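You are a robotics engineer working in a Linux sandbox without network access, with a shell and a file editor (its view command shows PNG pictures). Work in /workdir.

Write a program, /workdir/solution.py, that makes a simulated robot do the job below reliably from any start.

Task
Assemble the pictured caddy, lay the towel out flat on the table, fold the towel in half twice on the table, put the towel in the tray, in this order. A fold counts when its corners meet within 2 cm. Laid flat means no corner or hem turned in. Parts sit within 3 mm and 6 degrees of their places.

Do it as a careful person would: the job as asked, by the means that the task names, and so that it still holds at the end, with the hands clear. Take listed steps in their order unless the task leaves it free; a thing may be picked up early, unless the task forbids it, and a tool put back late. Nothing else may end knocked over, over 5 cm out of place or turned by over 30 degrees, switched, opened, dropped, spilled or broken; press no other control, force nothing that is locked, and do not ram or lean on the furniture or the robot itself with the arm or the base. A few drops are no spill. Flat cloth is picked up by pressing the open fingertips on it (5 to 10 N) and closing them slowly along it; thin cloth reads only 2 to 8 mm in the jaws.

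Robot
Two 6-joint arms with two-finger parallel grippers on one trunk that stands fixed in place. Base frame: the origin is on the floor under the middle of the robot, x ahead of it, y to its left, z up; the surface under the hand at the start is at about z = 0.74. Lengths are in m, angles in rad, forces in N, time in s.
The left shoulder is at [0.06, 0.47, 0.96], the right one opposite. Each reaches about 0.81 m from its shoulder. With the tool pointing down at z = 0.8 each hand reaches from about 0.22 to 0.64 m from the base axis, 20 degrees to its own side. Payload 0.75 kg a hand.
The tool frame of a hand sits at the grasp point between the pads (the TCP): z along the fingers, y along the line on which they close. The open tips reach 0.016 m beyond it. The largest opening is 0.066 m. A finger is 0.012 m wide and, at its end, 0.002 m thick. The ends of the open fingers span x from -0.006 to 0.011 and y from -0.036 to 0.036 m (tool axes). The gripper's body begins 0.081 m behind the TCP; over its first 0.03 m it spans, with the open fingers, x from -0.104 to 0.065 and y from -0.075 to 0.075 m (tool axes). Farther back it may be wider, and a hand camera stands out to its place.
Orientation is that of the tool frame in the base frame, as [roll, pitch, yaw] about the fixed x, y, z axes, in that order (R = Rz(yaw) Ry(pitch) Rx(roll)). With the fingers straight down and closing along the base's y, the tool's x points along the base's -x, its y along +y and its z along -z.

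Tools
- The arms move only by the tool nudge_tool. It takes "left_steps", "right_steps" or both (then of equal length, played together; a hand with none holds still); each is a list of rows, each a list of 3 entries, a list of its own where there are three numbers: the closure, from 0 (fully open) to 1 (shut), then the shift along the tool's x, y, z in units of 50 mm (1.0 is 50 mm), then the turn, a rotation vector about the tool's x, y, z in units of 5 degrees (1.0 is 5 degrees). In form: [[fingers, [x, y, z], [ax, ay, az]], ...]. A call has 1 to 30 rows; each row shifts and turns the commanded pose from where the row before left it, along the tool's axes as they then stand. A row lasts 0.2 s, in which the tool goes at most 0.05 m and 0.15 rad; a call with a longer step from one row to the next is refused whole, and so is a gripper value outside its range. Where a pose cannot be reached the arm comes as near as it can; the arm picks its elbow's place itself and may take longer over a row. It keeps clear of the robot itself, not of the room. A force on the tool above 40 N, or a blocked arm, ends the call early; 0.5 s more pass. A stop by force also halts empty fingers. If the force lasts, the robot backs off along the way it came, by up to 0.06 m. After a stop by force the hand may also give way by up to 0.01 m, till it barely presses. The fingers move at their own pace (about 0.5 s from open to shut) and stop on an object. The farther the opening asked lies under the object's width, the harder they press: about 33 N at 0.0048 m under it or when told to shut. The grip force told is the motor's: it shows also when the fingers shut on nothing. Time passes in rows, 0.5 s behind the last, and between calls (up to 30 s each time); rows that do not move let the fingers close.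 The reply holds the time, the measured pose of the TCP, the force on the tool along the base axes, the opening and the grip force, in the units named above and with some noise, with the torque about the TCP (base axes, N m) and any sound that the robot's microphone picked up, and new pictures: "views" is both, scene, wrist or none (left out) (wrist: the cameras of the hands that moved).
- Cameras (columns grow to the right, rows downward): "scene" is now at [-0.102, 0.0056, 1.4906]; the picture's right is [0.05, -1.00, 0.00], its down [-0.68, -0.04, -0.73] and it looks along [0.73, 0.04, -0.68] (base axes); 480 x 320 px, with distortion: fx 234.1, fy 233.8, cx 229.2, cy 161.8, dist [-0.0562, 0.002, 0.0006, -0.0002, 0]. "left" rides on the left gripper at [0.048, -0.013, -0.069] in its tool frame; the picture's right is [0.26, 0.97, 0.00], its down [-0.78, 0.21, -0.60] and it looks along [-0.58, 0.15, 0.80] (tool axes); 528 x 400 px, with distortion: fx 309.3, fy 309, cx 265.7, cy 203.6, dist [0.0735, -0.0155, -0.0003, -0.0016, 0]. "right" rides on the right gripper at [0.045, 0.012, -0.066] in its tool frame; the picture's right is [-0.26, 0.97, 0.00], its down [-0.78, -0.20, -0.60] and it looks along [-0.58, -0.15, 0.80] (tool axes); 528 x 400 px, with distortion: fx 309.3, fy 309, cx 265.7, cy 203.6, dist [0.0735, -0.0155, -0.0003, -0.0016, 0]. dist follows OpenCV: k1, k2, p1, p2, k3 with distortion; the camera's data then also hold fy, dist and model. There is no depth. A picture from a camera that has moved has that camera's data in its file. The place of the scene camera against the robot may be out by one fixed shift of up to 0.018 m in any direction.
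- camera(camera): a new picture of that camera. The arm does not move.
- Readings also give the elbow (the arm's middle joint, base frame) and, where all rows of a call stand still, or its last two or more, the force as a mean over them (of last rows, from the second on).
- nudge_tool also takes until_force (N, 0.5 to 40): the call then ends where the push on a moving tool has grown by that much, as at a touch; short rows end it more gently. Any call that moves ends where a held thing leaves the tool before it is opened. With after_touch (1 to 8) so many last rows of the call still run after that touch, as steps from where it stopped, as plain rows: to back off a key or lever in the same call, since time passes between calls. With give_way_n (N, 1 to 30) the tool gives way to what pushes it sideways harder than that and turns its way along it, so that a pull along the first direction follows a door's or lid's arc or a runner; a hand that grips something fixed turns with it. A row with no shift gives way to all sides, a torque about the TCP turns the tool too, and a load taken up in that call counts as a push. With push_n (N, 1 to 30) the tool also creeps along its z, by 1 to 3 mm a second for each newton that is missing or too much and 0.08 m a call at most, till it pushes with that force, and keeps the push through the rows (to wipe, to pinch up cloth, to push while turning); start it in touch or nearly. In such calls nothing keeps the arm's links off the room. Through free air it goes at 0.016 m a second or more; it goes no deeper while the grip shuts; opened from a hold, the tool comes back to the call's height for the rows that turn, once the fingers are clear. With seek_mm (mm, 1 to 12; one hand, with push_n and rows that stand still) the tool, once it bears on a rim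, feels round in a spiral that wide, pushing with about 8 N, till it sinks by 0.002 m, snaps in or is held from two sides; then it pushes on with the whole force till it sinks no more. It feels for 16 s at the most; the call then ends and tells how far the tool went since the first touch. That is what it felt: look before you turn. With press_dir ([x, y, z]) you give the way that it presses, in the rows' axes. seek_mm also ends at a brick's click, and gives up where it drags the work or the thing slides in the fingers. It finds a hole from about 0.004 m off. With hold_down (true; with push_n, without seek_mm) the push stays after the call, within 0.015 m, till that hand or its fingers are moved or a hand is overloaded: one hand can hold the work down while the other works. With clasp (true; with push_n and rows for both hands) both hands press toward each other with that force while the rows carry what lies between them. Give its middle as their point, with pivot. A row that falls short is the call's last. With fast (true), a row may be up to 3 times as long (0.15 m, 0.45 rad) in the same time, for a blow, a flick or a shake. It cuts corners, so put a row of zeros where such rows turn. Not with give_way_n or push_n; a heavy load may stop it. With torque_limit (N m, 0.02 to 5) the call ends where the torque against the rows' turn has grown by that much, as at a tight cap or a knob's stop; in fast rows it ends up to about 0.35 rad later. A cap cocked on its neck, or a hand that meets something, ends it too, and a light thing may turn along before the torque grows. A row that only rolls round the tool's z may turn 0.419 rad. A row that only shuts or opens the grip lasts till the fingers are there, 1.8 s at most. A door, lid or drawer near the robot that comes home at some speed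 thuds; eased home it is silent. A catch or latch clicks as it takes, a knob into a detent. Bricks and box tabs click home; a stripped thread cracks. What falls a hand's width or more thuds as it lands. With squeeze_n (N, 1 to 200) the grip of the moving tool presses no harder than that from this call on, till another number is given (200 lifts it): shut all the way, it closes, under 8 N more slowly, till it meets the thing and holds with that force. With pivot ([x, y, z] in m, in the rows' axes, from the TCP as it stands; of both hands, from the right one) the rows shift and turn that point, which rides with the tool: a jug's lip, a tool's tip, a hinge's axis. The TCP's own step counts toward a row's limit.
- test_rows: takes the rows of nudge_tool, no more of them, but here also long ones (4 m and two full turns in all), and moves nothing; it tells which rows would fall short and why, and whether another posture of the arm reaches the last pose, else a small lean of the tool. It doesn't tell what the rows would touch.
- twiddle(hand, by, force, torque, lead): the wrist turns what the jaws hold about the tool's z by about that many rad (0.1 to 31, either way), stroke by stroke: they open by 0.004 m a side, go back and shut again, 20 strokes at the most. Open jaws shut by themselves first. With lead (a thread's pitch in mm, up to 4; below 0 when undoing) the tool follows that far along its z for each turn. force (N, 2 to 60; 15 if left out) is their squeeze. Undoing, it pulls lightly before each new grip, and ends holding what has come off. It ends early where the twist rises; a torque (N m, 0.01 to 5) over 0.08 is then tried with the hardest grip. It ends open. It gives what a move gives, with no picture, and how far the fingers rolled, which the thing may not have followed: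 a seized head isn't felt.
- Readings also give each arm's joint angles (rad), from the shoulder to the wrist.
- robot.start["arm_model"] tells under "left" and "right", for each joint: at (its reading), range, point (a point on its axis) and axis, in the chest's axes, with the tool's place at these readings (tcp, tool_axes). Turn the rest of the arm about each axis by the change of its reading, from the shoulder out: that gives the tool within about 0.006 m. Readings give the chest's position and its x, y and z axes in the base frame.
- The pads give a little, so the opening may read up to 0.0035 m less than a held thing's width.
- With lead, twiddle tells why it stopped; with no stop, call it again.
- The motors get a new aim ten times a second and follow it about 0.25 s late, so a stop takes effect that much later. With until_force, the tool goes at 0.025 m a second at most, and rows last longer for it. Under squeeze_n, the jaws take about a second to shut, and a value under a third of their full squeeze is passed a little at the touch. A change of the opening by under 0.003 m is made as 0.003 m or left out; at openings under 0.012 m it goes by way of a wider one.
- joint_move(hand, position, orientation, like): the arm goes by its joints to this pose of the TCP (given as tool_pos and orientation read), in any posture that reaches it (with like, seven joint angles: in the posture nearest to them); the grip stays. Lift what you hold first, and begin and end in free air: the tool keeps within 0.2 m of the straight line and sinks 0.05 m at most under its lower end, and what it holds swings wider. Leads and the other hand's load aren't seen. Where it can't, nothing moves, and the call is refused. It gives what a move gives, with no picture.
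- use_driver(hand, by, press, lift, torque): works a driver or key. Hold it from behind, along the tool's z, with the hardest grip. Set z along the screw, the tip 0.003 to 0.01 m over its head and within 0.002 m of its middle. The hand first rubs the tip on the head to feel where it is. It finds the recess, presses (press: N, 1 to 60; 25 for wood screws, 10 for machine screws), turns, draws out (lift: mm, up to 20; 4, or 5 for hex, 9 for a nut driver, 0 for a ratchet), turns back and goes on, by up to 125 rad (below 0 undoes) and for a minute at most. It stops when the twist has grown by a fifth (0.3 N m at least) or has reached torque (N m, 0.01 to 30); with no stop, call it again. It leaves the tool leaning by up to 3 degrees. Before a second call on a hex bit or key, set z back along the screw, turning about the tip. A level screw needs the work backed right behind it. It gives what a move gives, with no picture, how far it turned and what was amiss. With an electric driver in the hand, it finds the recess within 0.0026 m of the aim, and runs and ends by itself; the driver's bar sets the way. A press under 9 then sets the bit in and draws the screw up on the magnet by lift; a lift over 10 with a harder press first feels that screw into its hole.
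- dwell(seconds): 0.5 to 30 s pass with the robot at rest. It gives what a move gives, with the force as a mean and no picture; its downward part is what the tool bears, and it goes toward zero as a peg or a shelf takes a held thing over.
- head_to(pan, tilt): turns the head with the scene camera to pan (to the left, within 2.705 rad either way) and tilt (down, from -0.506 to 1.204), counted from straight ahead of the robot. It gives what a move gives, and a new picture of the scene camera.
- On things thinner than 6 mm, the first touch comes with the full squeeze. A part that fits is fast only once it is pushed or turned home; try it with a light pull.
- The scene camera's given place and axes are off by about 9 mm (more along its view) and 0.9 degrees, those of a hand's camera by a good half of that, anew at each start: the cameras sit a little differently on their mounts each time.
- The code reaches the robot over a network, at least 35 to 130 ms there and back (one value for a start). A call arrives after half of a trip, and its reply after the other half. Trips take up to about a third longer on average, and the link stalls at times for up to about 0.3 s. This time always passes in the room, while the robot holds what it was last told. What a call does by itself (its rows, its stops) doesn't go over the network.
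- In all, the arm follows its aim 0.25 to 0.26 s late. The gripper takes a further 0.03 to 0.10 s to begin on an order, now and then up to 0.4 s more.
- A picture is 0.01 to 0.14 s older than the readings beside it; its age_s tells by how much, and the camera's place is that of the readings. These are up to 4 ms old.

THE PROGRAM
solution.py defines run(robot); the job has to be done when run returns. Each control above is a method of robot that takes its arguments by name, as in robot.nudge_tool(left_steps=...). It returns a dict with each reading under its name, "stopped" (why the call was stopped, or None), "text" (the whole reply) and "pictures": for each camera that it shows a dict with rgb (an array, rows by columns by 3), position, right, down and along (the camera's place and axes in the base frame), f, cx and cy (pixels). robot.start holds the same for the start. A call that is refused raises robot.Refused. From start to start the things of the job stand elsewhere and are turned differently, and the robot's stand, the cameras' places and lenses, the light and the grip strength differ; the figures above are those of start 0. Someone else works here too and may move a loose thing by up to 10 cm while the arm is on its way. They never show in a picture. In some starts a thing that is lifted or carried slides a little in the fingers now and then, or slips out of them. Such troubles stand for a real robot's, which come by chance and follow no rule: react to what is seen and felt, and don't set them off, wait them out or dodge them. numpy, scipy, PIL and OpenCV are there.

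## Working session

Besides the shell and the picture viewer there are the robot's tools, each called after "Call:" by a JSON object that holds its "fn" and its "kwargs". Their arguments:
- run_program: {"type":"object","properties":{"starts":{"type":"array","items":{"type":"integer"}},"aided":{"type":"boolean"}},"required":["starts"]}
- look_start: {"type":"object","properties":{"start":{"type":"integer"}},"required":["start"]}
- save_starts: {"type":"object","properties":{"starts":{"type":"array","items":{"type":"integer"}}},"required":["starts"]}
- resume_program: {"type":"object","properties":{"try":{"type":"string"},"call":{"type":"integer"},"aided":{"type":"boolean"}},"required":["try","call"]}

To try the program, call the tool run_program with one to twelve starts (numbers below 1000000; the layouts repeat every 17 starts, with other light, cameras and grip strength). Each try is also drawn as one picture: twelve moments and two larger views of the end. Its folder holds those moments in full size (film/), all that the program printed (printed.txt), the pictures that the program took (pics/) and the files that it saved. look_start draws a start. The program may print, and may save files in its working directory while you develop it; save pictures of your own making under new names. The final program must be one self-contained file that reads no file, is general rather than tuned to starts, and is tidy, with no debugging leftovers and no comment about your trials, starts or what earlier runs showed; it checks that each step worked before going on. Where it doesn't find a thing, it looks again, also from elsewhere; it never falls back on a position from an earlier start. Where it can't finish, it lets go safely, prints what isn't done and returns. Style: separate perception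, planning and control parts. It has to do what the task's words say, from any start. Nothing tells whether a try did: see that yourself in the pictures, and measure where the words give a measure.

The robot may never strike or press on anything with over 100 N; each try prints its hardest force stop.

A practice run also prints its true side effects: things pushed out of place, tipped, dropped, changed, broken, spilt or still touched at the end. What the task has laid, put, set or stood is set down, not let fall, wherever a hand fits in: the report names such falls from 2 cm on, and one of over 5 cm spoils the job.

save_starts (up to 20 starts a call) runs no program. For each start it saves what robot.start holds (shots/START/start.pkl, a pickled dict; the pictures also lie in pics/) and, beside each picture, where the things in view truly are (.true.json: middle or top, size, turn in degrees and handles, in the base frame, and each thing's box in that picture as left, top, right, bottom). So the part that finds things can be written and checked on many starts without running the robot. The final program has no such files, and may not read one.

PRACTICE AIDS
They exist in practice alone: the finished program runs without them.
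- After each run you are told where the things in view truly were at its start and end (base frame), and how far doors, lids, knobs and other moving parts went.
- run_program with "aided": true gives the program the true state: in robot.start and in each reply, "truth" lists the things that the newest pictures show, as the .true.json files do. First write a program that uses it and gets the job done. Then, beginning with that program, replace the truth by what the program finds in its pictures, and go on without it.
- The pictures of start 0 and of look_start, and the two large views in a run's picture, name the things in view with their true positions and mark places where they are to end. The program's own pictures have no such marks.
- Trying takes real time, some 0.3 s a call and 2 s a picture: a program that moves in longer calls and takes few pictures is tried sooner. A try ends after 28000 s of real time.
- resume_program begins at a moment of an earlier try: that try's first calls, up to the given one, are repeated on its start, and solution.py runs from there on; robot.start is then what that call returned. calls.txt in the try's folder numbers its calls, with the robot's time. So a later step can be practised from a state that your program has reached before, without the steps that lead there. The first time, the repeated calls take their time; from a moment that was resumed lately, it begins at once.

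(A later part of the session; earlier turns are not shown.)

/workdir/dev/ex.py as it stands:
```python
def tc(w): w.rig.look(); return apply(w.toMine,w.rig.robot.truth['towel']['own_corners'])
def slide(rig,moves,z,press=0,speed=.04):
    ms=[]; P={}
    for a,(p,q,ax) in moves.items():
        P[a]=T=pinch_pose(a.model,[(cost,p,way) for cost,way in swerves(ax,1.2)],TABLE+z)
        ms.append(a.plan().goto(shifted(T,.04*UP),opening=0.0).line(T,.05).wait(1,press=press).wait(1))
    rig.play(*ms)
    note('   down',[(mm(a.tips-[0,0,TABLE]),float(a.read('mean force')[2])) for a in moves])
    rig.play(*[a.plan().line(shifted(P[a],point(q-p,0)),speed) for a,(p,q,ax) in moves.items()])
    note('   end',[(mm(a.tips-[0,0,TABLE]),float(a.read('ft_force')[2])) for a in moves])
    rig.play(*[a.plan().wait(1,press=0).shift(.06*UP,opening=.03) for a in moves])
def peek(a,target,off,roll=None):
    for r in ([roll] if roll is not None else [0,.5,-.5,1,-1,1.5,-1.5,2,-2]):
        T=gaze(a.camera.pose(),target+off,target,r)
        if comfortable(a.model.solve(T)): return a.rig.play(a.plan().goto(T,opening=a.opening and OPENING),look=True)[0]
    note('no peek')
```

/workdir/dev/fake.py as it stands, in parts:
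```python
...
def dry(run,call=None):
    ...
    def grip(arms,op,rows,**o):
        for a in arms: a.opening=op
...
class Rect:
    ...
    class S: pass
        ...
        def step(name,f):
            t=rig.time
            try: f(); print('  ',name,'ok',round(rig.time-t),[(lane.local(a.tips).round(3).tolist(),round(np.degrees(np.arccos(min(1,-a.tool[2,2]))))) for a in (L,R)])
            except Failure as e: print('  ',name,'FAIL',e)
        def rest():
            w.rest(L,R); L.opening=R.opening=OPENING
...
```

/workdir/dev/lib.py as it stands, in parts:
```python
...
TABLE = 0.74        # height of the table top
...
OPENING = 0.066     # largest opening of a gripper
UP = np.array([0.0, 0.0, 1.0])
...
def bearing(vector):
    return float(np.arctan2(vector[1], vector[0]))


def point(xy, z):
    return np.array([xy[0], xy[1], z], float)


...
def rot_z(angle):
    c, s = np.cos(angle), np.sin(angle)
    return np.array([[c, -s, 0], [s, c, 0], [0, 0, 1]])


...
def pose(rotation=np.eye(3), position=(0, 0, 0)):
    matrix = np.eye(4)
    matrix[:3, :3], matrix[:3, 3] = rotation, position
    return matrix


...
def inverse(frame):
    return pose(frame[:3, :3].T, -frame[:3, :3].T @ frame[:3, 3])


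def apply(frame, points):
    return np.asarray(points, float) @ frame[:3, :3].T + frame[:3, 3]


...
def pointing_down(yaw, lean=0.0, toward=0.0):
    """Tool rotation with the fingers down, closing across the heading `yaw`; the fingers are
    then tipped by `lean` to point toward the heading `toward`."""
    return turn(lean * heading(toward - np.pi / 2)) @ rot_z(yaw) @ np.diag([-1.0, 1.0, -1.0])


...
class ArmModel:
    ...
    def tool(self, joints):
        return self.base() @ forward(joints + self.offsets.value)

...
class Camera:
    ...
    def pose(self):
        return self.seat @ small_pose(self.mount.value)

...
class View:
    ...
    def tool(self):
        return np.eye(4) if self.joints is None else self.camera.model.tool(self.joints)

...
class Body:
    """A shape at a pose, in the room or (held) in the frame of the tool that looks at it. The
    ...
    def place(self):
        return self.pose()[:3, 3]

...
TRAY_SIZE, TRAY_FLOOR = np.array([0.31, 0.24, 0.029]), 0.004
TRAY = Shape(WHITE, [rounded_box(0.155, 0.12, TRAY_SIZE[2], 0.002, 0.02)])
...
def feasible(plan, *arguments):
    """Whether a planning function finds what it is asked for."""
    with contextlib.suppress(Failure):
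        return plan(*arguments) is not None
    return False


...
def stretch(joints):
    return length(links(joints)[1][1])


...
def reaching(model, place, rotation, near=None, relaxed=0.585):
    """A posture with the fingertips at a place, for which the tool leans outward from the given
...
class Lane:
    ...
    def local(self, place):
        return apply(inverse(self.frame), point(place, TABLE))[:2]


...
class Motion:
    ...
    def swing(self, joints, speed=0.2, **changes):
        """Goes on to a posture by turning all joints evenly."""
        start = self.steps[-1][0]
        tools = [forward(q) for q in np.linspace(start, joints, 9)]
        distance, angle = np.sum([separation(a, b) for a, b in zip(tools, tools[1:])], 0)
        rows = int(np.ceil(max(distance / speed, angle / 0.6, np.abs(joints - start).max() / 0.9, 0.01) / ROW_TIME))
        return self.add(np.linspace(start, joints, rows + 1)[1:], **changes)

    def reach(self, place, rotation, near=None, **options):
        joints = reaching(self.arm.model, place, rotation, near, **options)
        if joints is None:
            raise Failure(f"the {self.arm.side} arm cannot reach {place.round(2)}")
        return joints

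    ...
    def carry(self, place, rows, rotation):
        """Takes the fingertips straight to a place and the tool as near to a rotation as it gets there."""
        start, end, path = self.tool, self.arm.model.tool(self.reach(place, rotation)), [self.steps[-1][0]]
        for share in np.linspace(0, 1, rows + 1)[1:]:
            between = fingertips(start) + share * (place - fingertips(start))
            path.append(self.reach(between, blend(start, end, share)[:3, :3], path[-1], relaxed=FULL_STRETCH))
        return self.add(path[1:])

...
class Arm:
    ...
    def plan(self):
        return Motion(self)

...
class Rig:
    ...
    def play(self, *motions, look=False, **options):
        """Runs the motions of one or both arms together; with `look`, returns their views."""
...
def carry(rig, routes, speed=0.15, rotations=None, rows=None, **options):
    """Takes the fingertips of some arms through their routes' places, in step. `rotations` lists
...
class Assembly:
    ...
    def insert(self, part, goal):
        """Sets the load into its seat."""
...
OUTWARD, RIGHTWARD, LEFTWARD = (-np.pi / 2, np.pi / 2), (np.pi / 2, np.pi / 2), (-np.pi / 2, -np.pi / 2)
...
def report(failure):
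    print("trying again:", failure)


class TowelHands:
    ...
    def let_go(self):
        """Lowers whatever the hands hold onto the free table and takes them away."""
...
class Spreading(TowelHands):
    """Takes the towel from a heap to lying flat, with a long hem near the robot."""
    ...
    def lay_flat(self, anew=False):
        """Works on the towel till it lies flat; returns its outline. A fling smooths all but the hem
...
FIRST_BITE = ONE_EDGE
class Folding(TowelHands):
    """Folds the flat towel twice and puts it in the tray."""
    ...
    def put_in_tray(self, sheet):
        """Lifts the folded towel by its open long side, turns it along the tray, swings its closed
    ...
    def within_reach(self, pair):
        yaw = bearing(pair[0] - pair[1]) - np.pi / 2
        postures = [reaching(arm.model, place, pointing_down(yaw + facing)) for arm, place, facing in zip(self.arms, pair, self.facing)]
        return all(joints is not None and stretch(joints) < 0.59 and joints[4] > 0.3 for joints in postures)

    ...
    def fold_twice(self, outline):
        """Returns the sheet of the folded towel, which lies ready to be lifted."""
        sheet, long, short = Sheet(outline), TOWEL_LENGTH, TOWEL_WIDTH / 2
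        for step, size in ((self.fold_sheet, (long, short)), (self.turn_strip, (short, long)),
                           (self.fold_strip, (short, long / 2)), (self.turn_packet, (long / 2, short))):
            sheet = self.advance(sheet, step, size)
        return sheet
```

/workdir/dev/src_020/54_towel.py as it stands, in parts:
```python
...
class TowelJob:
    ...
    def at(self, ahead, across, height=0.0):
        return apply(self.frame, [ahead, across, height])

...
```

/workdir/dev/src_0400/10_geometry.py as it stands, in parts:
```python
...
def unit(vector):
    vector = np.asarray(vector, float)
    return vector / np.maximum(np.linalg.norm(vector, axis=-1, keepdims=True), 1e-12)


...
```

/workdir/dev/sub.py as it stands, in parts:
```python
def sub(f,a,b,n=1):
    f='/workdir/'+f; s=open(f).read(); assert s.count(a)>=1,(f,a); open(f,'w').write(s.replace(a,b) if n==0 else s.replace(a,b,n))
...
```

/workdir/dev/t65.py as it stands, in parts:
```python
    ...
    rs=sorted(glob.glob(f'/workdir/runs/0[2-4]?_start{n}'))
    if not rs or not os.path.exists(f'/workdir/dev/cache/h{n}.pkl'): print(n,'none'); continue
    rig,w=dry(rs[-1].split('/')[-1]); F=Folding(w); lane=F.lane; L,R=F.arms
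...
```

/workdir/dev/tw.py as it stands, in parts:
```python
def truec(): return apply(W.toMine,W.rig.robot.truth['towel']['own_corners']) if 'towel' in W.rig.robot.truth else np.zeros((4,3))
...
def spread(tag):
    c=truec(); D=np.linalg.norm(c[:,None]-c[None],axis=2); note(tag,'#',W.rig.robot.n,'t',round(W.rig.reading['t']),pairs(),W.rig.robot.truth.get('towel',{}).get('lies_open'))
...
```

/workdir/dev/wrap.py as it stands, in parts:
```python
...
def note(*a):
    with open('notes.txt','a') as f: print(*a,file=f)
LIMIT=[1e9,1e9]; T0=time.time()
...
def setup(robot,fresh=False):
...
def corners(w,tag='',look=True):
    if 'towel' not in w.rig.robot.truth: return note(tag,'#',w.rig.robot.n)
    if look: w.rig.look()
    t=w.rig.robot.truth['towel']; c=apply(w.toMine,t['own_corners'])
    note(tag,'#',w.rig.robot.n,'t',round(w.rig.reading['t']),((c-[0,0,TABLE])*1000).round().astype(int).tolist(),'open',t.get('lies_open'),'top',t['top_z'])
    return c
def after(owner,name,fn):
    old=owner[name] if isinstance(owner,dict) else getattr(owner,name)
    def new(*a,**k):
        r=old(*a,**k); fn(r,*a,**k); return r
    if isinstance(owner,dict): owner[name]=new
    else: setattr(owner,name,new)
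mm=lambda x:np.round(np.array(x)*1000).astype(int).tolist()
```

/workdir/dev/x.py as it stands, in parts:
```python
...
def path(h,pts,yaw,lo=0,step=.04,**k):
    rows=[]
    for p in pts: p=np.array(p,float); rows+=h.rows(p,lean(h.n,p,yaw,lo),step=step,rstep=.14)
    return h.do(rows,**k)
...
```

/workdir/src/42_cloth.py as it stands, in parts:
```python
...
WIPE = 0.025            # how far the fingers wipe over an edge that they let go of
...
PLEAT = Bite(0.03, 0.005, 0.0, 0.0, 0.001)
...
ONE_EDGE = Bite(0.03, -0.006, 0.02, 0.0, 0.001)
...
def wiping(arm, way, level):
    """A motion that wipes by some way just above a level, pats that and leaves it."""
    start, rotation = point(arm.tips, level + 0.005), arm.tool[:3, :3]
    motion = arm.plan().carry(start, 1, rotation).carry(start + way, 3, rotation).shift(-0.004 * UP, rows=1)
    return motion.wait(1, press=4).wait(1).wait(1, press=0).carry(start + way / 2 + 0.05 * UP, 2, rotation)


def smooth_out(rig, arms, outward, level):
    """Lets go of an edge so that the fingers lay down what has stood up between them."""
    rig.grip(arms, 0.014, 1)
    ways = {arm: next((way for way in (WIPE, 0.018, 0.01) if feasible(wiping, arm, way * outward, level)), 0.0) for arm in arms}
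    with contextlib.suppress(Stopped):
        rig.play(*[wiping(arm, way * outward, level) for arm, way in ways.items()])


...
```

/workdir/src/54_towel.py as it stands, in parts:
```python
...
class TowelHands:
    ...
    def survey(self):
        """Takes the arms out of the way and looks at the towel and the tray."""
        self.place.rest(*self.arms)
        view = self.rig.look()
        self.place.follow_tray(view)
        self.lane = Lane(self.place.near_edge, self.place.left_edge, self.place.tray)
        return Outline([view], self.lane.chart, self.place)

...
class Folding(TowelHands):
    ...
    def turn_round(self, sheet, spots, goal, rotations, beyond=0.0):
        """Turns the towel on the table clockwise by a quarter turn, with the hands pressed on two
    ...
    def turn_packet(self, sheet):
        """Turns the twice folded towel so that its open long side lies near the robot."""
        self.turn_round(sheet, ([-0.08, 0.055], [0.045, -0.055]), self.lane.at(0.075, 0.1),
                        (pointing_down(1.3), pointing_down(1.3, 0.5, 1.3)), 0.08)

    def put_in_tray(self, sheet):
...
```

```bash
cd /workdir; cat dev/fake.py; cat dev/r.sh; cat src/40_control.py
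```

```text
# kinematic dry run: a robot that reaches every command exactly, to test planning code without the simulator
from d import *
import lib
OLD=Arm.joints,Arm.width,Arm.read
def dry(run,call=None):
    Arm.joints,Arm.width,Arm.read=OLD
    rig,V,T=load(run); w=rig.w; J={a:resting_posture(a.side) for a in (rig.left,rig.right)}
    Arm.joints=property(lambda s:J[s]); Arm.width=property(lambda s:max(.002,s.opening)); Arm.read=lambda s,n:np.array([0,0,20.])
    def play(*ms,look=False,**o):
        for m in ms:
            Q=np.array([s[0] for s in m.steps]); jump=np.abs(np.diff(Q,axis=0)).max()
            if jump>(.6 if o.get('fast') else .3): print('   jump',m.arm.side,round(jump,2),(i:=np.abs(np.diff(Q,axis=0)).max(1).argmax()),len(Q),Q[i].round(2),Q[i+1].round(2),fingertips(m.arm.model.tool(Q[i])))
            J[m.arm],m.arm.opening,m.arm.press=m.steps[-1]
        rig.time+=max(len(m.steps) for m in ms)*.2+1
        return [None]*len(ms)
    def grip(arms,op,rows,**o):
        for a in arms: a.opening=op
    rig.play=play; rig.grip=grip; rig.time=0; rig.J=J; rig.look=lambda:None
    return rig,w
class Rect:
    "stands for an outline: a rectangle"
    def __init__(s,c): s.c=np.array(c)[:,:2]; s.poly=np.float32(s.c*1000)
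    def border(s,inner,inward):
        P=inner[:2]+np.arange(.02,-.07,-.001)[:,None]*heading(inward)[:2]; k=[i for i,p in enumerate(P) if cv2.pointPolygonTest(s.poly,tuple(p*1000),False)>0]
        return P[k[-1]] if k else inner[:2]
    def corner(s,near,*a): return s.c[np.linalg.norm(s.c-near[:2],axis=1).argmin()]
    def edge(s,m,o,*a): return m[:2],heading(o+np.pi/2)[:2]
def sheet(lane,a0,a1,c0,c1):
    class S: pass
    s=S(); s.corners=np.array([lane.at(*p)[:2] for p in ((a0,c1),(a0,c0),(a1,c0),(a1,c1))]); s.yaw=lane.yaw; s.sides=np.array([c1-c0,a1-a0]*2); s.outline=Rect(s.corners); return s
def rect(lane,a0,c0,deep,wide,yaw=0):
    s=sheet(lane,0,deep,0,wide); o=lane.at(a0,c0)[:2]; s.corners=o+(s.corners-lane.at(0,0)[:2])@rot_z(yaw)[:2,:2].T; s.yaw+=yaw; s.outline=Rect(s.corners); return s
if __name__=='__main__':
    for n in (sys.argv[1:] or (0,1,2,3,4,5,8,16)):
        rig,w=dry(sorted(glob.glob(f'/workdir/runs/0[2-4]?_start{n}'))[-1].split('/')[-1]); S=Spreading(w); F=Folding(w); L,R=rig.left,rig.right; lane=S.lane; print('==',n)
        cur=[None]; Arm.width=property(lambda s:max(.0045,s.opening))
        def closely(s,poses):
            rig.play(*[a.plan().swing(backed_off(a.model,T,.12),.25,opening=OPENING) for a,T in poses.items()]); return [cur[0]]*len(poses)
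        TowelHands.look_closely=closely; lib.Outline=lambda *a:type('O',(),{'far_corners':lambda s,g,y:g+[0,.02]})(); TowelHands.outline=TowelHands.survey=lambda s:cur[0]
        lib.Hem=lambda o,y:type('H',(),{'corners':o.c[:2].copy()})
        if not hasattr(lib,'_so'):
            lib._so=lib.smooth_out
            def so(rig,arms,o,l): print('      wipe',[next((way for way in (WIPE, 0.018, 0.01,0) if feasible(wiping, arm, way * o, l)), None) for arm in arms]); lib._so(rig,arms,o,l)
            lib.smooth_out=so
        def step(name,f):
            t=rig.time
            try: f(); print('  ',name,'ok',round(rig.time-t),[(lane.local(a.tips).round(3).tolist(),round(np.degrees(np.arccos(min(1,-a.tool[2,2]))))) for a in (L,R)])
            except Failure as e: print('  ',name,'FAIL',e)
        def rest():
            w.rest(L,R); L.opening=R.opening=OPENING
        s=sheet(lane,.06,.3,0,.468); cur[0]=s.outline
        if 0: step('side',lambda:S.take_side(s.outline,[PLEAT])); step('fling',lambda:S.fling_flat(S.hang())); rest()
        if 0: S.take_side(s.outline,[PLEAT]); step('hem',lambda:S.turn_hem_in(S.hang())); rest()
        step('slide',lambda:S.slide_corner(L,lane.at(.004,.49))); rest(); step('slideR',lambda:S.slide_corner(R,lane.at(.004,0))); rest()
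        for a in (R,): rig.play(a.plan().swing(a.plan().reach(point(w.tray.place,TABLE+.03)+[-.08,.07,0],pointing_down(0)),opening=0)); step('laydown',lambda:S.lay_down(a)); rest()
        s=sheet(lane,.045,.375,0,.468); cur[0]=s.outline; step('fold1',lambda:F.fold_sheet(s)); rest()
        s=sheet(lane,.035,.2,0,.468); step('turn',lambda:F.turn_strip(s))
        c=lane.local(R.tips)[1]-.047
        rest(); s=rect(lane,.05,c,.468,.165,.15); cur[0]=s.outline; step('fold2',lambda:F.fold_strip(s))
        far=lane.local(R.tips)[0]; s=sheet(lane,far-.234,far,c,c+.165); rest(); step('packet',lambda:F.turn_packet(s)); rest()
        s=sheet(lane,.04,.21,.03,.265); cur[0]=s.outline; step('tray',lambda:F.put_in_tray(s)); print('     in tray',[apply(inverse(w.tray.pose()),a.tips).round(3) for a in (L,R)]); rest()
#!/bin/bash
cd /workdir; f=$1; shift; python3 dev/$f.py "$@"
# ======================================================================================
# Control: moving the soft arms exactly, gripping, taking pictures
# ======================================================================================

ROW_TIME = 0.2
FRICTION = np.array([3.3, 17.0, 9.0, 3.5, 4.3, 4.5]) * 1e-3    # how far each joint trails its command
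COMPLIANCE = np.array([2.1, 2.4, 1.1, 3.5, 3.5, 3.5]) * 1e-3   # rad that a joint gives per N m


def sag(joints, force):
    """How far the joints give under the arm's weight and a force on the tool."""
    axes, pivots = joint_axes(joints)
    (_, _, tool), (elbow, wrist, tcp) = links(joints)
    loads = [(elbow / 2, -11.0 * UP, 2), ((elbow + wrist) / 2, -12.4 * UP, 3),
             (wrist + 0.08 * tool[:, 2], -11.0 * UP, 6), (tcp, force, 6)]
    torques = np.zeros(6)
    for place, load, carried_by in loads:
        torques[:carried_by] += (np.cross(place - pivots, load) * axes).sum(1)[:carried_by]
    return COMPLIANCE * torques


class Motion:
    """A planned run of one arm: for each row the joint angles, opening and force of pressing."""

    def __init__(self, arm):
        self.arm = arm
        self.steps = [(arm.joints, arm.opening, arm.press)]

    @property
    def tool(self):
        return self.arm.model.tool(self.steps[-1][0])

    def add(self, path, opening=None, press=None):
        _, old_opening, old_press = self.steps[-1]
        opening = old_opening if opening is None else opening
        press = old_press if press is None else press
        for share, joints in zip(np.linspace(0, 1, len(path) + 1)[1:], path):
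            self.steps.append((joints, old_opening + share * (opening - old_opening),
                               old_press + share * (press - old_press)))
        return self

    def rows_to(self, target, speed):
        distance, angle = separation(self.tool, target)
        return max(1, int(np.ceil(max(distance / speed, angle / 0.6) / ROW_TIME)))

    def line(self, target, speed=0.15, rows=None, **changes):
        """Goes on to a pose along a straight line."""
        start, path = self.tool, [self.steps[-1][0]]
        rows = rows or self.rows_to(target, speed)
        for share in np.linspace(0, 1, rows + 1)[1:]:
            joints = self.arm.model.solve(blend(start, target, share), path[-1])
            if joints is None:
                raise Failure(f"the {self.arm.side} arm cannot reach {target[:3, 3].round(2)}")
            path.append(joints)
        return self.add(path[1:], **changes)

    def shift(self, shift, speed=0.15, **options):
        return self.line(shifted(self.tool, shift), speed, **options)

    def swing(self, joints, speed=0.2, **changes):
        """Goes on to a posture by turning all joints evenly."""
        start = self.steps[-1][0]
        tools = [forward(q) for q in np.linspace(start, joints, 9)]
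        distance, angle = np.sum([separation(a, b) for a, b in zip(tools, tools[1:])], 0)
        rows = int(np.ceil(max(distance / speed, angle / 0.6, np.abs(joints - start).max() / 0.9, 0.01) / ROW_TIME))
        return self.add(np.linspace(start, joints, rows + 1)[1:], **changes)

    def reach(self, place, rotation, near=None, **options):
        joints = reaching(self.arm.model, place, rotation, near, **options)
        if joints is None:
            raise Failure(f"the {self.arm.side} arm cannot reach {place.round(2)}")
        return joints

    def turn_to(self, place, rotation):
        """The angle through which the tool turns on its way to a place."""
        return separation(self.tool, self.arm.model.tool(self.reach(place, rotation)))[1]

    def carry(self, place, rows, rotation):
        """Takes the fingertips straight to a place and the tool as near to a rotation as it gets there."""
        start, end, path = self.tool, self.arm.model.tool(self.reach(place, rotation)), [self.steps[-1][0]]
        for share in np.linspace(0, 1, rows + 1)[1:]:
            between = fingertips(start) + share * (place - fingertips(start))
            path.append(self.reach(between, blend(start, end, share)[:3, :3], path[-1], relaxed=FULL_STRETCH))
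        return self.add(path[1:])

    def goto(self, tool, speed=0.25, **changes):
        """Swings to the posture for a pose."""
        joints = self.arm.model.solve(tool)
        if joints is None:
            raise Failure(f"the {self.arm.side} arm cannot reach {tool[:3, 3].round(2)}")
        return self.swing(joints, speed, **changes)

    def wait(self, rows, **changes):
        return self.add([self.steps[-1][0]] * rows, **changes)

    def commands(self):
        """Poses to command, which lead the planned ones by the joints' friction and sag."""
        commands = []
        for (before, _, _), (joints, opening, press) in zip(self.steps, self.steps[1:]):
            loaded = sag(joints, press * UP)
            effort = joints - before + np.clip(sag(joints, 0 * UP) - loaded, -5e-4, 5e-4)
            lead = FRICTION * np.clip(effort / 5e-4, -1, 1)
            commands.append((self.arm.model.shoulder @ forward(joints + lead - loaded), opening))
        return commands


class Arm:
    """One arm with its gripper and camera."""

    def __init__(self, rig, side):
        self.rig, self.side = rig, side
        self.model = ArmModel(side)
        self.camera = Camera(rig.reading["pictures"][side], self.model, self.joints, self.width)
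        self.opening, self.press = OPENING, 0.0
        self.command = None

    def read(self, name):
        return np.array(self.rig.reading[f"{self.side}_{name}"], float)

    @property
    def joints(self):
        stated = pose(Rotation.from_euler("xyz", self.read("orientation")).as_matrix(), self.read("tool_pos"))
        angles = self.read("joint angles")[[0, 1, 3, 4, 5, 6]]
        if self.side == "left":
            angles *= [-1, 1, 1, -1, 1, -1]
        exact = backward(inverse(self.model.shoulder) @ stated, angles, 0.605)
        return angles if exact is None or np.abs(exact - angles).max() > 0.05 else exact

    @property
    def tool(self):
        return self.model.tool(self.joints)

    @property
    def width(self):
        return float(self.read("grip_width"))

    @property
    def tips(self):
        return fingertips(self.tool)

    @property
    def holds(self):
        return self.opening == 0 and self.width > 0.001

    def plan(self):
        return Motion(self)

    def take_over(self):
        """Makes the commanded pose known by commanding the pose at which the arm stands."""
        joints = self.joints
        self.command = self.model.shoulder @ forward(joints - sag(joints, 0 * UP))
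        angles = Rotation.from_matrix(self.command[:3, :3]).as_euler("xyz")
        self.rig.call("joint_move", hand=self.side, position=self.command[:3, 3].tolist(),
                      orientation=angles.tolist(), like=self.read("joint angles").tolist())

    def row(self, command, opening):
        step = inverse(self.command) @ command
        rotation = turn_vector(step[:3, :3])
        self.command = self.command @ pose(turn(rotation), step[:3, 3])
        return [float(np.clip(1 - opening / OPENING, 0, 1)), (step[:3, 3] / 0.05).tolist(),
                (rotation / np.radians(5)).tolist()]

    def settle(self, target, tolerance=0.0007):
        """Corrects what is left of the way to a pose."""
        for _ in range(3):
            distance, angle = separation(self.tool, target)
            if distance < tolerance and angle < 15 * tolerance:
                return
            self.rig.play(self.plan().line(target, 0.05))

    def land(self, target):
        """Comes straight down to a pose again and again, each time allowing for the last miss, till it is met."""
        aim = target
        for _ in range(4):
            error = (self.tool - target)[:3, 3] * [1, 1, 0]
            if length(error) < 0.0006:
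                return
            aim = shifted(aim, -error)
            self.rig.play(self.plan().shift(0.005 * UP, rows=2).line(shifted(aim, 0.005 * UP), rows=2).line(aim, rows=3))

    def view(self, picture):
        return View(self.camera, picture, self.joints, self.width)

    def look(self):
        return self.view(self.rig.call("camera", camera=self.side)["pictures"][self.side])


class Rig:
    """The robot: both arms and the scene camera."""

    def __init__(self, robot):
        self.robot = robot
        self.reading = dict(robot.start)
        self.camera = Camera(self.reading["pictures"]["scene"])
        self.left, self.right = Arm(self, "left"), Arm(self, "right")

    def call(self, tool, **arguments):
        try:
            reply = getattr(self.robot, tool)(**arguments)
        except self.robot.Refused as refusal:
            raise Failure(f"{tool} was refused: {refusal}") from refusal
        self.reading.update(reply)
        return reply

    def look(self):
        return View(self.camera, self.call("camera", camera="scene")["pictures"]["scene"])

    def aim_head(self):
        self.camera = Camera(self.call("head_to", pan=0.0, tilt=0.85)["pictures"]["scene"])

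    def grip(self, arms, opening, rows, **options):
        """Opens or shuts the fingers evenly over some rows, while the arms keep still."""
        steps = {}
        for arm in arms:
            openings = np.linspace(max(arm.opening, arm.width), opening, rows + 1)[1:].clip(0, OPENING)
            steps[f"{arm.side}_steps"] = [[1 - float(each) / OPENING, [0, 0, 0], [0, 0, 0]] for each in openings]
            arm.opening = opening
        if self.call("nudge_tool", **steps, **options)["stopped"]:
            self.call("nudge_tool", **{side: own[-1:] for side, own in steps.items()}, **options)
            for arm in arms:
                arm.command, arm.press = None, 0.0

    def play(self, *motions, look=False, **options):
        """Runs the motions of one or both arms together; with `look`, returns their views."""
        count = max(len(motion.steps) for motion in motions)
        tracks = []
        for motion in motions:
            if motion.arm.command is None:
                motion.arm.take_over()
            commands = motion.wait(count + 1 - len(motion.steps)).commands()
            tracks.append(commands[:-1] + commands[-2:-1] * 2 + commands[-1:])
        rows = {motion.arm: [] for motion in motions}
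        for aims in zip(*tracks):
            starts = [arm.command for arm in rows]
            gaps = np.array([separation(start, aim) for start, (aim, _) in zip(starts, aims)])
            parts = max(1, int(np.ceil((gaps / [0.049, 0.147]).max() / (3 if options.get("fast") else 1))))
            for part in range(1, parts + 1):
                for arm, start, (aim, opening) in zip(rows, starts, aims):
                    rows[arm].append(arm.row(blend(start, aim, part / parts), opening))
        for motion in motions:
            _, motion.arm.opening, motion.arm.press = motion.steps[-1]
        total = len(rows[motions[0].arm])
        for first in range(0, total, 30):
            steps = {f"{arm.side}_steps": own[first:first + 30] for arm, own in rows.items()}
            if look and first + 30 >= total:
                options["views"] = "wrist"
            reply = self.call("nudge_tool", **steps, **options)
            if reply["stopped"] or "out of reach" in reply["text"]:
                for arm in rows:
                    arm.command, arm.press = None, 0.0
                raise Stopped(f"a move ended early: {reply['stopped'] or 'it fell short'}")
        return [arm.view(reply["pictures"][arm.side]) for arm in rows] if look else None
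```

```bash
cd /workdir; cat > dev/t70.py <<'E'
from fake import *
for n in sys.argv[1:]:
    rig,w=dry(sorted(glob.glob(f'/workdir/runs/0[2-4]?_start{n}'))[-1].split('/')[-1]); F=Folding(w); F.facing=LEFTWARD
    tray=w.tray.pose(); print(n,w.tray.place.round(3),round(w.tray.yaw,2))
    for z in (.195,.13,.06,.03,.012):
        out=[]
        for y in (-.05,0,.02,.045,.06,.08,.1,.12,.15):
            pair=[apply(tray,[s*.1-.012,y,z]) for s in (-1,1)]
            yaw = bearing(pair[0] - pair[1]) - np.pi / 2
            P=[reaching(a.model,p,pointing_down(yaw+f)) for a,p,f in zip(F.arms,pair,F.facing)]
            out.append('/'.join('--' if q is None else '%d,%d'%(stretch(q)*1000,q[4]*100) for q in P))
        print('  ',z,out)
E
dev/r.sh t70 15 5 16
```

```text
15 [ 0.501 -0.298  0.74 ] -0.13
   0.195 ['--/571,158', '--/581,159', '--/581,154', '588,20/584,152', '583,25/582,147', '582,40/583,143', '581,53/581,135', '583,66/583,132', '582,81/582,123']
   0.13 ['--/553,138', '--/571,146', '--/580,150', '593,23/583,148', '585,23/581,143', '583,38/583,140', '582,50/580,132', '582,63/583,129', '581,76/583,121']
   0.06 ['--/541,121', '--/560,128', '--/568,132', '--/580,138', '--/583,138', '583,25/580,130', '582,40/582,127', '581,52/581,120', '582,70/581,112']
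   0.03 ['--/539,115', '--/558,122', '--/566,126', '--/578,132', '--/581,131', '--/582,128', '584,37/584,126', '582,48/583,118', '582,64/583,110']
   0.012 ['--/538,111', '--/557,119', '--/566,122', '--/577,128', '--/580,128', '--/582,125', '--/584,122', '584,46/582,115', '582,62/583,107']
5 [ 0.544 -0.252  0.74 ] -0.17
   0.195 ['--/582,148', '595,22/582,138', '585,23/583,134', '583,41/583,127', '584,51/582,122', '582,61/584,119', '582,71/583,111', '583,81/582,103', '582,93/584,95']
   0.13 ['--/581,145', '--/582,135', '588,22/583,131', '582,34/583,125', '582,44/583,120', '583,57/581,112', '582,67/584,109', '582,77/584,102', '584,92/582,89']
   0.06 ['--/583,140', '--/580,126', '--/582,122', '583,22/582,116', '584,36/581,111', '583,48/584,109', '584,61/584,102', '584,70/583,95', '581,81/583,83']
   0.03 ['--/581,133', '--/583,124', '--/584,121', '--/584,114', '--/584,110', '584,44/583,103', '581,52/582,96', '583,65/582,89', '584,80/582,77']
   0.012 ['--/581,130', '--/582,121', '--/584,117', '--/584,111', '--/584,107', '--/583,99', '583,50/582,92', '584,63/582,86', '584,77/582,74']
16 [ 0.497 -0.27   0.74 ] -0.12
   0.195 ['--/572,157', '595,23/583,158', '584,23/584,155', '583,43/583,148', '582,53/582,143', '582,66/584,140', '581,76/582,132', '584,90/584,129', '582,101/581,116']
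   0.13 ['--/554,137', '--/574,146', '586,21/583,151', '584,40/582,144', '583,50/582,140', '582,63/584,137', '584,76/582,129', '583,85/580,122', '584,100/581,114']
   0.06 ['--/542,120', '--/563,128', '--/572,133', '584,28/584,139', '584,41/584,135', '582,53/581,127', '582,65/584,125', '584,78/583,118', '583,92/584,110']
   0.03 ['--/540,114', '--/561,122', '--/570,126', '--/582,133', '--/581,128', '583,48/584,126', '582,60/582,119', '583,73/581,112', '582,86/582,104']
   0.012 ['--/540,110', '--/560,119', '--/569,123', '--/582,129', '--/581,125', '--/583,122', '583,58/582,115', '584,70/581,108', '582,83/582,101']
```

```bash
cd /workdir; cat > dev/t70.py <<'E'
from fake import *
for n in range(17):
    fs=sorted(glob.glob(f'/workdir/runs/0[2-4]?_start{n}')+glob.glob(f'/workdir/runs/0[2-4]?_start{n+17}'))
    rig,w=dry(fs[-1].split('/')[-1]); F=Folding(w); F.facing=LEFTWARD
    tray=w.tray.pose(); out=[]
    for z in (.195,.13,.06,.012):
        out.append(next((round(y,3) for y in np.arange(-.1,.16,.01) if F.within_reach([apply(tray,[s*.1-.012,y,z]) for s in (-1,1)])),None))
    print(n,w.tray.place.round(3),round(w.tray.yaw,2),[float(x) if x is not None else x for x in out],'lane y',F.lane.frame[1,3].round(3),'near',F.lane.frame[0,3].round(3),'gap',round(-F.lane.local(apply(tray,[-.15,.12,0]))[1],3))
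E
time dev/r.sh t70
```

```text
0 [ 0.469 -0.198  0.74 ] -0.11 [-0.05, -0.05, -0.04, -0.0] lane y -0.022 near 0.241 gap 0.04
1 [ 0.541 -0.144  0.74 ] 0.22 [-0.03, -0.03, -0.01, 0.03] lane y 0.033 near 0.294 gap 0.093
2 [ 0.424 -0.187  0.74 ] 0.01 [-0.06, -0.06, -0.05, -0.01] lane y -0.021 near 0.244 gap 0.048
3 [ 0.473 -0.085  0.74 ] -0.28 [-0.1, -0.1, -0.1, -0.1] lane y 0.098 near 0.248 gap 0.026
4 [ 0.429 -0.082  0.74 ] 0.13 [-0.1, -0.1, -0.1, -0.09] lane y 0.084 near 0.243 gap 0.066
5 [ 0.542 -0.252  0.74 ] -0.17 [0.03, 0.04, 0.06, 0.09] lane y -0.066 near 0.296 gap 0.043
6 [ 0.469 -0.212  0.74 ] -0.03 [-0.03, -0.02, -0.01, 0.03] lane y -0.02 near 0.243 gap 0.068
7 [ 0.516 -0.206  0.74 ] -0.06 [-0.02, -0.01, -0.0, 0.04] lane y -0.017 near 0.293 gap 0.059
8 [ 0.479 -0.135  0.74 ] 0.19 [-0.07, -0.07, -0.05, -0.01] lane y 0.038 near 0.248 gap 0.083
9 [ 0.455 -0.137  0.74 ] 0.22 [-0.08, -0.07, -0.06, -0.02] lane y 0.038 near 0.246 gap 0.091
10 [ 0.531 -0.179  0.74 ] -0.03 [-0.04, -0.03, -0.02, 0.02] lane y 0.02 near 0.295 gap 0.075
11 [ 0.469 -0.19   0.74 ] 0.04 [-0.04, -0.04, -0.03, 0.02] lane y -0.019 near 0.255 gap 0.058
12 [ 0.436 -0.12   0.74 ] -0.02 [-0.1, -0.1, -0.1, -0.07] lane y 0.033 near 0.242 gap 0.03
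13 [ 0.461 -0.218  0.74 ] -0.07 [-0.03, -0.03, -0.01, 0.03] lane y -0.017 near 0.243 gap 0.071
14 [ 0.564 -0.153  0.74 ] 0.01 [-0.03, -0.03, -0.01, 0.02] lane y 0.02 near 0.292 gap 0.055
15 [ 0.501 -0.298  0.74 ] -0.13 [0.07, 0.07, 0.09, 0.12] lane y -0.117 near 0.242 gap 0.042
16 [ 0.497 -0.27   0.74 ] -0.12 [0.03, 0.04, 0.05, 0.09] lane y -0.071 near 0.295 gap 0.062
real	0m27.667s
user	0m25.528s
sys	0m2.205s
```

```bash
cd /workdir; cat > /tmp/e.py <<'E'
import sys; sys.path.insert(0,'/workdir/dev')
from sub import *
f='src/54_towel.py'
sub(f,'''        self.turn_round(sheet, ([-0.08, 0.055], [0.045, -0.055]), self.lane.at(0.075, 0.1),
                        (pointing_down(1.3), pointing_down(1.3, 0.5, 1.3)), 0.08)
''','''        goal = self.lane.at(0.075, max(0.1, 0.085 - self.lane.frame[1, 3]))
        self.turn_round(sheet, ([-0.08, 0.055], [0.045, -0.055]), goal, (pointing_down(1.3), pointing_down(1.3, 0.5, 1.3)), 0.08)

    def slide_tray(self, goal):
        """Slides the tray sideways to a place, with the open fingers against its left wall."""
        for _ in range(2):
            tray, shift = self.place.tray, goal - self.place.tray.place
            if abs(shift[1]) < 0.02:
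                return
            wall, way = apply(tray.pose(), [0, TRAY_SIZE[1] / 2, 0.012]), unit(shift)
            start, end = wall - 0.022 * way, wall + shift - 0.008 * way
            route = [start + 0.05 * UP, start, end, end - 0.012 * way, end - 0.012 * way + 0.05 * UP]
            rotation = pointing_down(tray.yaw + np.pi / 2)
            self.rig.play(self.right.plan().swing(self.right.plan().reach(route[0], rotation), 0.25, opening=OPENING))
            carry(self.rig, {self.right: route[1:]}, 0.06, {self.right: [rotation] * 4})
            self.survey()

    def handy_place(self):
        """The nearest place for the tray at which the left hand gets over its right half."""
        self.facing, tray = LEFTWARD, self.place.tray.pose()
        pair = apply(tray, [[-0.112, -0.04, 0.19], [0.088, -0.04, 0.19]])
        shifts = np.outer(np.arange(0, 0.16, 0.01), [-0.1, 1, 0])
        return tray[:3, 3] + next((shift for shift in shifts if self.within_reach(pair + shift)), shifts[-1])
''')
E
python3 /tmp/e.py; cat dev/sub.py; grep -n "def over\|^def " dev/tw.py dev/ex.py dev/cw.py; grep -n "TRAY_SIZE\|^TRAY" src/*.py | head; grep -n "def pointing_down" -A8 src/10_geometry.py
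```

```text
def sub(f,a,b,n=1):
    f='/workdir/'+f; s=open(f).read(); assert s.count(a)>=1,(f,a); open(f,'w').write(s.replace(a,b) if n==0 else s.replace(a,b,n))
def cut(f,a,b,new):
    "replaces from the start of a up to (not including) b; b=None: to the end"
    f='/workdir/'+f; s=open(f).read(); i=s.index(a); j=len(s) if b is None else s.index(b,i+1); open(f,'w').write(s[:i]+new+s[j:])
dev/tw.py:1:def truec(): return apply(W.toMine,W.rig.robot.truth['towel']['own_corners']) if 'towel' in W.rig.robot.truth else np.zeros((4,3))
dev/tw.py:2:def _pinched(r,rig,poses,bite):
dev/tw.py:16:def report(f): note('RETRY #',W.rig.robot.n,f,'<-',' '.join(x.name for x in traceback.extract_tb(f.__traceback__) if x.name!='new'))
dev/tw.py:20:def smooth_out(rig,arms,out,level):
dev/tw.py:22:def spread(tag):
dev/tw.py:30:def pairs():
dev/ex.py:1:def tc(w): w.rig.look(); return apply(w.toMine,w.rig.robot.truth['towel']['own_corners'])
dev/ex.py:2:def slide(rig,moves,z,press=0,speed=.04):
dev/ex.py:12:def peek(a,target,off,roll=None):
dev/cw.py:2:def cmpb(name,frame,shape,b):
dev/cw.py:8:def seat_truth(part):
dev/cw.py:16:def _load(r,s,p,v):
dev/cw.py:20:def _sits(r,p,f):
dev/cw.py:24:def _ref(b,views,g,*a):
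src/22_things.py:31:TRAY_SIZE, TRAY_FLOOR = np.array([0.31, 0.24, 0.029]), 0.004
src/22_things.py:32:TRAY = Shape(WHITE, [rounded_box(0.155, 0.12, TRAY_SIZE[2], 0.002, 0.02)])
src/50_task.py:33:        return (np.abs(own_places(self.tray, places)) < TRAY_SIZE[:2] / 2 - margin).all(-1)
src/50_task.py:37:        return TABLE + (TRAY_SIZE[2] + 0.004 if self.in_tray(places, -0.05).any() else 0.012)
src/54_towel.py:433:            wall, way = apply(tray.pose(), [0, TRAY_SIZE[1] / 2, 0.012]), unit(shift)
81:def pointing_down(yaw, lean=0.0, toward=0.0):
82-    """Tool rotation with the fingers down, closing across the heading `yaw`; the fingers are
83-    then tipped by `lean` to point toward the heading `toward`."""
84-    return turn(lean * heading(toward - np.pi / 2)) @ rot_z(yaw) @ np.diag([-1.0, 1.0, -1.0])
85-
86-
87-UPPER_ARM = np.array([0.06, 0.0, 0.3])
88-FOREARM = 0.3
89-WRIST_TO_TCP = 0.1997
```

```bash
cd /workdir; grep -rn "def over" -A6 dev/*.py dev/exp/w[5-8].py | grep -v "lib.py" | head -30; cat dev/build.py; tail -c 600 dev/tw.py
```

```text
--
--
dev/exp/w5.py:23:    def over(x,h): return np.array([apply(tray,[x,.015+s*span/2,h]) for s in (1,-1)])
dev/exp/w5.py-24-    far=-.02; h=hang+.05
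dev/exp/w5.py-25-    F.carry_both([over(far-.17,h)],.15); corners(w,'front')
dev/exp/w5.py-26-    F.carry_both([over(far-.17,h),over(far,h),over(far,h-.05),over(far-.02,.11),over(-.07,.06)],rows=(4,2,1,1,2),fast=True); corners(w,'flung')
dev/exp/w5.py-27-    F.carry_both([over(-.09,.03),over(-.1,.012)],.1); corners(w,'down')
dev/exp/w5.py-28-    rig.grip(F.arms,.014,2); corners(w,'open')
dev/exp/w5.py-29-    carry(rig,{a:[a.tips-.025*tray[:3,0]] for a in F.arms},.05,{a:[a.tool[:3,:3]] for a in F.arms}); corners(w,'wiped')
--
dev/exp/w7.py:1:def over(F,arm,target,off):
dev/exp/w7.py-2-    F.rig.grip([arm],OPENING,1); peek(arm,point(target,TABLE),np.array(off)); 
dev/exp/w7.py-3-@guarded
dev/exp/w7.py-4-def run(robot):
dev/exp/w7.py-5-    LIMIT[1]=2500
dev/exp/w7.py-6-    rig,w=setup(robot); S=Spreading(w); F=Folding(w); L,R=F.arms
dev/exp/w7.py-7-    BITES[1]=[Bite(.03,.03,0,.001),Bite(.038,.03,0,.001),Bite(.03,.08,0,.001)][w.number%3]; note('bite',BITES[1])
# build.py final  -> solution.py from src/ ; build.py NAME -> library + dev/exp/NAME.py (dev wrapper)
import sys,glob
src=[open(f).read().strip('\n') for f in sorted(glob.glob('/workdir/src/*.py'))]
lib='\n\n\n'.join(src)+'\n'
open('/workdir/dev/lib.py','w').write(lib)
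if len(sys.argv)>1:
    if sys.argv[1]=='final': open('/workdir/solution.py','w').write(lib)
    else:
        open('/workdir/solution.py','w').write(lib+'\n\n'+open('/workdir/dev/wrap.py').read()+'\n'+open('/workdir/dev/tw.py').read()+'\n'+open('/workdir/dev/ex.py').read()+'\n'+open('/workdir/dev/cw.py').read()+'\n'+open(f'/workdir/dev/exp/{sys.argv[1]}.py').read())
s.left.read('ft_force').round().tolist()))
after(Outline,'far_corners',lambda r,s,g,y:([a.look() for a in (W.rig.left,W.rig.right)],note('  far #',W.rig.robot.n,mm(r),'guess',mm(g),'true',mm(truec()[:,:2]))))
after(Workplace,'follow_tray',lambda r,s,v:(s.tray is not getattr(s,'old',s.tray) and note('TRAY MOVED',s.tray.place,s.old.place),setattr(s,'old',s.tray)))
after(Folding,'advance',lambda r,s,sh,step,size:spread('DONE '+step.__name__))
def pairs():
    c=truec(); return {f'{i}{j}':mm([length(c[i,:2]-c[j,:2]),length(c[i]-c[j])]) for i in range(4) for j in range(i) if length(c[i]-c[j])<.12}
```

```bash
cd /workdir; cat > dev/exp/w8.py <<'E'
def over(F,arm,target,off):
    with contextlib.suppress(Failure): F.rig.grip([arm],OPENING,1); peek(arm,point(target,TABLE),np.array(off))
after(Folding,'slide_tray',lambda r,s,g:note('  tray at',mm(s.place.tray.place),round(s.place.tray.yaw,2),'goal',mm(g)))
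@guarded
def run(robot):
    global SWING_IN,FIRST_BITE
    LIMIT[1]=2700
    rig,w=setup(robot); S=Spreading(w); F=Folding(w); L,R=F.arms; home=w.tray.place
    SWING_IN=w.number in (12,14,16,18,22,25,27); FIRST_BITE=PLEAT if w.number in (12,13,16,20,22,27) else ONE_EDGE; note('variant',SWING_IN,FIRST_BITE)
    for attempt in range(3):
        o=S.lay_flat(attempt>0); spread('FLAT')
        try:
            sheet=F.fold_twice(o)
            over(F,L,sheet.corners.mean(0),[-.03,0,.26]); w.rest(L,R)
            F.slide_tray(F.handy_place())
            F.put_in_tray(sheet); w.rest(L,R); corners(w,'tray'); spread('TRAY'); note('  local',mm(apply(inverse(w.tray.pose()),truec())))
            over(F,R,w.tray.place,[-.06,-.03,.32]); over(F,R,w.tray.place,[0,-.2,.2]); w.rest(L,R); F.slide_tray(home); corners(w,'end'); return
        except Failure as f: report(f); F.let_go(); spread('LOST'); F.slide_tray(home)
E
cat > /tmp/e.py <<'E'
import sys; sys.path.insert(0,'/workdir/dev')
from sub import *
sub('dev/fake.py',"s=sheet(lane,.04,.21,.03,.265); cur[0]=s.outline; step('tray'","""c=max(.1,.085-lane.frame[1,3])-.07; s=sheet(lane,.04,.21,c,c+.235); cur[0]=s.outline; home=w.tray.place; g=F.handy_place(); print('    shift',(g-home).round(3),'gap',s.corners[1,1]-g[1]-.12)
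        def moved(s): rest(); w.tray=Body(TRAY,pose(rot_z(w.tray.yaw),G[0]))
        G=[g]; Folding.survey=moved; step('trayL',lambda:F.slide_tray(g)); G=[home]; step('trayR',lambda:F.slide_tray(home)); G=[g]; F.slide_tray(g); del Folding.survey
        step('tray'""")
sub('src/42_cloth.py','''    ways = {arm: next((way for way in (WIPE, 0.018, 0.01) if feasible(wiping, arm, way * outward, level)), 0.0) for arm in arms}
    with contextlib.suppress(Stopped):
        rig.play(*[wiping(arm, way * outward, level) for arm, way in ways.items()])
''','''    motions = [next((wiping(arm, way * outward, level) for way in (WIPE, 0.018, 0.01, 0.0) if feasible(wiping, arm, way * outward, level)),
                    arm.plan().carry(arm.tips + 0.05 * UP, 2, arm.tool[:3, :3])) for arm in arms]
    with contextlib.suppress(Stopped):
        rig.play(*motions)
''')
E
python3 /tmp/e.py; python3 dev/build.py w8; (dev/r.sh fake 15 16 > /tmp/f1 2>&1 &  dev/r.sh fake 22 13 >/tmp/f2 2>&1; wait); cat /tmp/f1 /tmp/f2
```

```text
== 15
   slide ok 9 [([0.08, 0.435], 0), ([-0.048, -0.451], 17)]
   slideR ok 11 [([0.08, 0.035], 9), ([-0.048, -0.451], 17)]
   laydown ok 11 [([-0.035, 0.654], 15), ([0.08, 0.09], 0)]
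      wipe [0.025, 0.025]
   fold1 ok 22 [([0.189, 0.471], 0), ([0.189, 0.037], 0)]
   turn ok 15 [([0.47, 0.257], 45), ([0.095, 0.207], 14)]
      wipe [0.025, 0.025]
   jump right 0.52 8 11 [ 0.82  1.13  1.    1.46  0.25 -1.61] [ 0.8   1.1   0.92  0.93  0.44 -1.16] [0.509 0.094 0.746]
   fold2 ok 27 [([0.256, 0.33], 0), ([0.256, 0.21], 47)]
   packet ok 15 [([0.195, 0.318], 0), ([0.075, 0.202], 29)]
    shift [-0.01  0.1   0.  ] gap 0.09282226611209929
   trayL ok 15 [([-0.035, 0.654], 15), ([-0.048, -0.451], 17)]
   trayR ok 15 [([-0.035, 0.654], 15), ([-0.048, -0.451], 17)]
   jump left 0.3 0 12 [-0.96  0.39  2.19  0.6   0.54 -0.15] [-0.89  0.34  2.17  0.42  0.55  0.15] [0.313 0.238 0.758]
      wipe [0.025, 0.025]
   tray ok 30 [([0.152, 0.005], 28), ([0.341, -0.022], 13)]
     in tray [array([-0.108,  0.072,  0.064]), array([0.084, 0.073, 0.064])]
== 16
   slide ok 10 [([0.08, 0.435], 0), ([-0.095, -0.492], 17)]
   slideR ok 11 [([0.08, 0.035], 6), ([-0.095, -0.492], 17)]
   laydown ok 11 [([-0.08, 0.609], 17), ([0.08, 0.09], 3)]
      wipe [0.025, 0.025]
   fold1 ok 22 [([0.188, 0.471], 0), ([0.188, 0.037], 11)]
   turn ok 15 [([0.42, 0.207], 49), ([0.045, 0.157], 13)]
      wipe [0.025, 0.025]
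   jump right 0.47 8 11 [ 0.78  1.17  0.92  1.26  0.24 -1.49] [ 0.77  1.12  0.87  0.8   0.39 -1.04] [0.549 0.075 0.746]
   fold2 ok 34 [([0.241, 0.268], 0), ([0.241, 0.146], 47)]
   packet ok 15 [([0.195, 0.272], 0), ([0.075, 0.156], 29)]
    shift [-0.006  0.06   0.   ] gap 0.10472535978964365
   trayL ok 14 [([-0.08, 0.609], 17), ([-0.095, -0.492], 17)]
   trayR ok 14 [([-0.08, 0.609], 17), ([-0.095, -0.492], 17)]
   jump left 0.37 0 11 [-0.8   0.41  2.15  0.64  0.43  0.23] [-0.73  0.39  2.06  0.32  0.55  0.6 ] [0.37  0.233 0.758]
      wipe [0.025, 0.025]
   tray ok 29 [([0.099, -0.054], 32), ([0.286, -0.077], 9)]
     in tray [array([-0.106,  0.072,  0.064]), array([0.082, 0.072, 0.064])]
== 22
   slide ok 10 [([0.08, 0.435], 0), ([-0.1, -0.499], 18)]
   slideR ok 11 [([0.08, 0.035], 3), ([-0.1, -0.499], 18)]
   laydown ok 11 [([-0.085, 0.614], 16), ([0.08, 0.09], 5)]
      wipe [0.025, 0.025]
   fold1 ok 22 [([0.189, 0.471], 0), ([0.189, 0.037], 14)]
   turn ok 15 [([0.425, 0.207], 48), ([0.05, 0.157], 14)]
      wipe [0.025, 0.025]
   jump right 0.44 8 11 [ 0.78  1.18  0.91  1.29  0.22 -1.45] [ 0.76  1.13  0.86  0.85  0.39 -1.06] [0.549 0.082 0.746]
   fold2 ok 34 [([0.242, 0.268], 0), ([0.242, 0.146], 49)]
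   packet ok 15 [([0.195, 0.267], 0), ([0.075, 0.151], 29)]
    shift [-0.006  0.06   0.   ] gap 0.08690190271142836
   trayL ok 14 [([-0.085, 0.614], 16), ([-0.1, -0.499], 18)]
   trayR ok 14 [([-0.085, 0.614], 16), ([-0.1, -0.499], 18)]
   jump left 0.38 0 11 [-0.78  0.41  2.15  0.56  0.4   0.29] [-0.72  0.38  2.07  0.23  0.52  0.66] [0.368 0.234 0.758]
      wipe [0.025, 0.025]
   tray ok 29 [([0.147, -0.037], 32), ([0.333, -0.071], 23)]
     in tray [array([-0.106,  0.073,  0.064]), array([0.082, 0.073, 0.064])]
== 13
   slide ok 9 [([0.08, 0.435], 0), ([-0.041, -0.538], 14)]
   slideR ok 11 [([0.08, 0.035], 0), ([-0.041, -0.538], 14)]
   laydown ok 11 [([-0.038, 0.566], 18), ([0.08, 0.09], 8)]
      wipe [0.025, 0.025]
   fold1 ok 22 [([0.188, 0.471], 0), ([0.188, 0.037], 11)]
   turn ok 15 [([0.47, 0.197], 41), ([0.095, 0.147], 23)]
      wipe [0.025, None]
   fold2 ok 34 [([0.246, 0.255], 0), ([0.234, 0.135], 52)]
   packet ok 16 [([0.195, 0.217], 0), ([0.075, 0.102], 29)]
    shift [-0.001  0.01   0.   ] gap 0.10227526843095458
   trayL ok 0 [([-0.038, 0.566], 18), ([-0.041, -0.538], 14)]
   trayR ok 0 [([-0.038, 0.566], 18), ([-0.041, -0.538], 14)]
   jump left 0.34 0 12 [-0.88  0.35  2.27  0.65  0.42  0.04] [-0.82  0.32  2.22  0.35  0.48  0.38] [0.318 0.233 0.758]
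      wipe [0.025, 0.025]
   tray ok 30 [([0.119, -0.121], 31), ([0.305, -0.132], 0)]
     in tray [array([-0.105,  0.073,  0.064]), array([0.081, 0.073, 0.064])]
```

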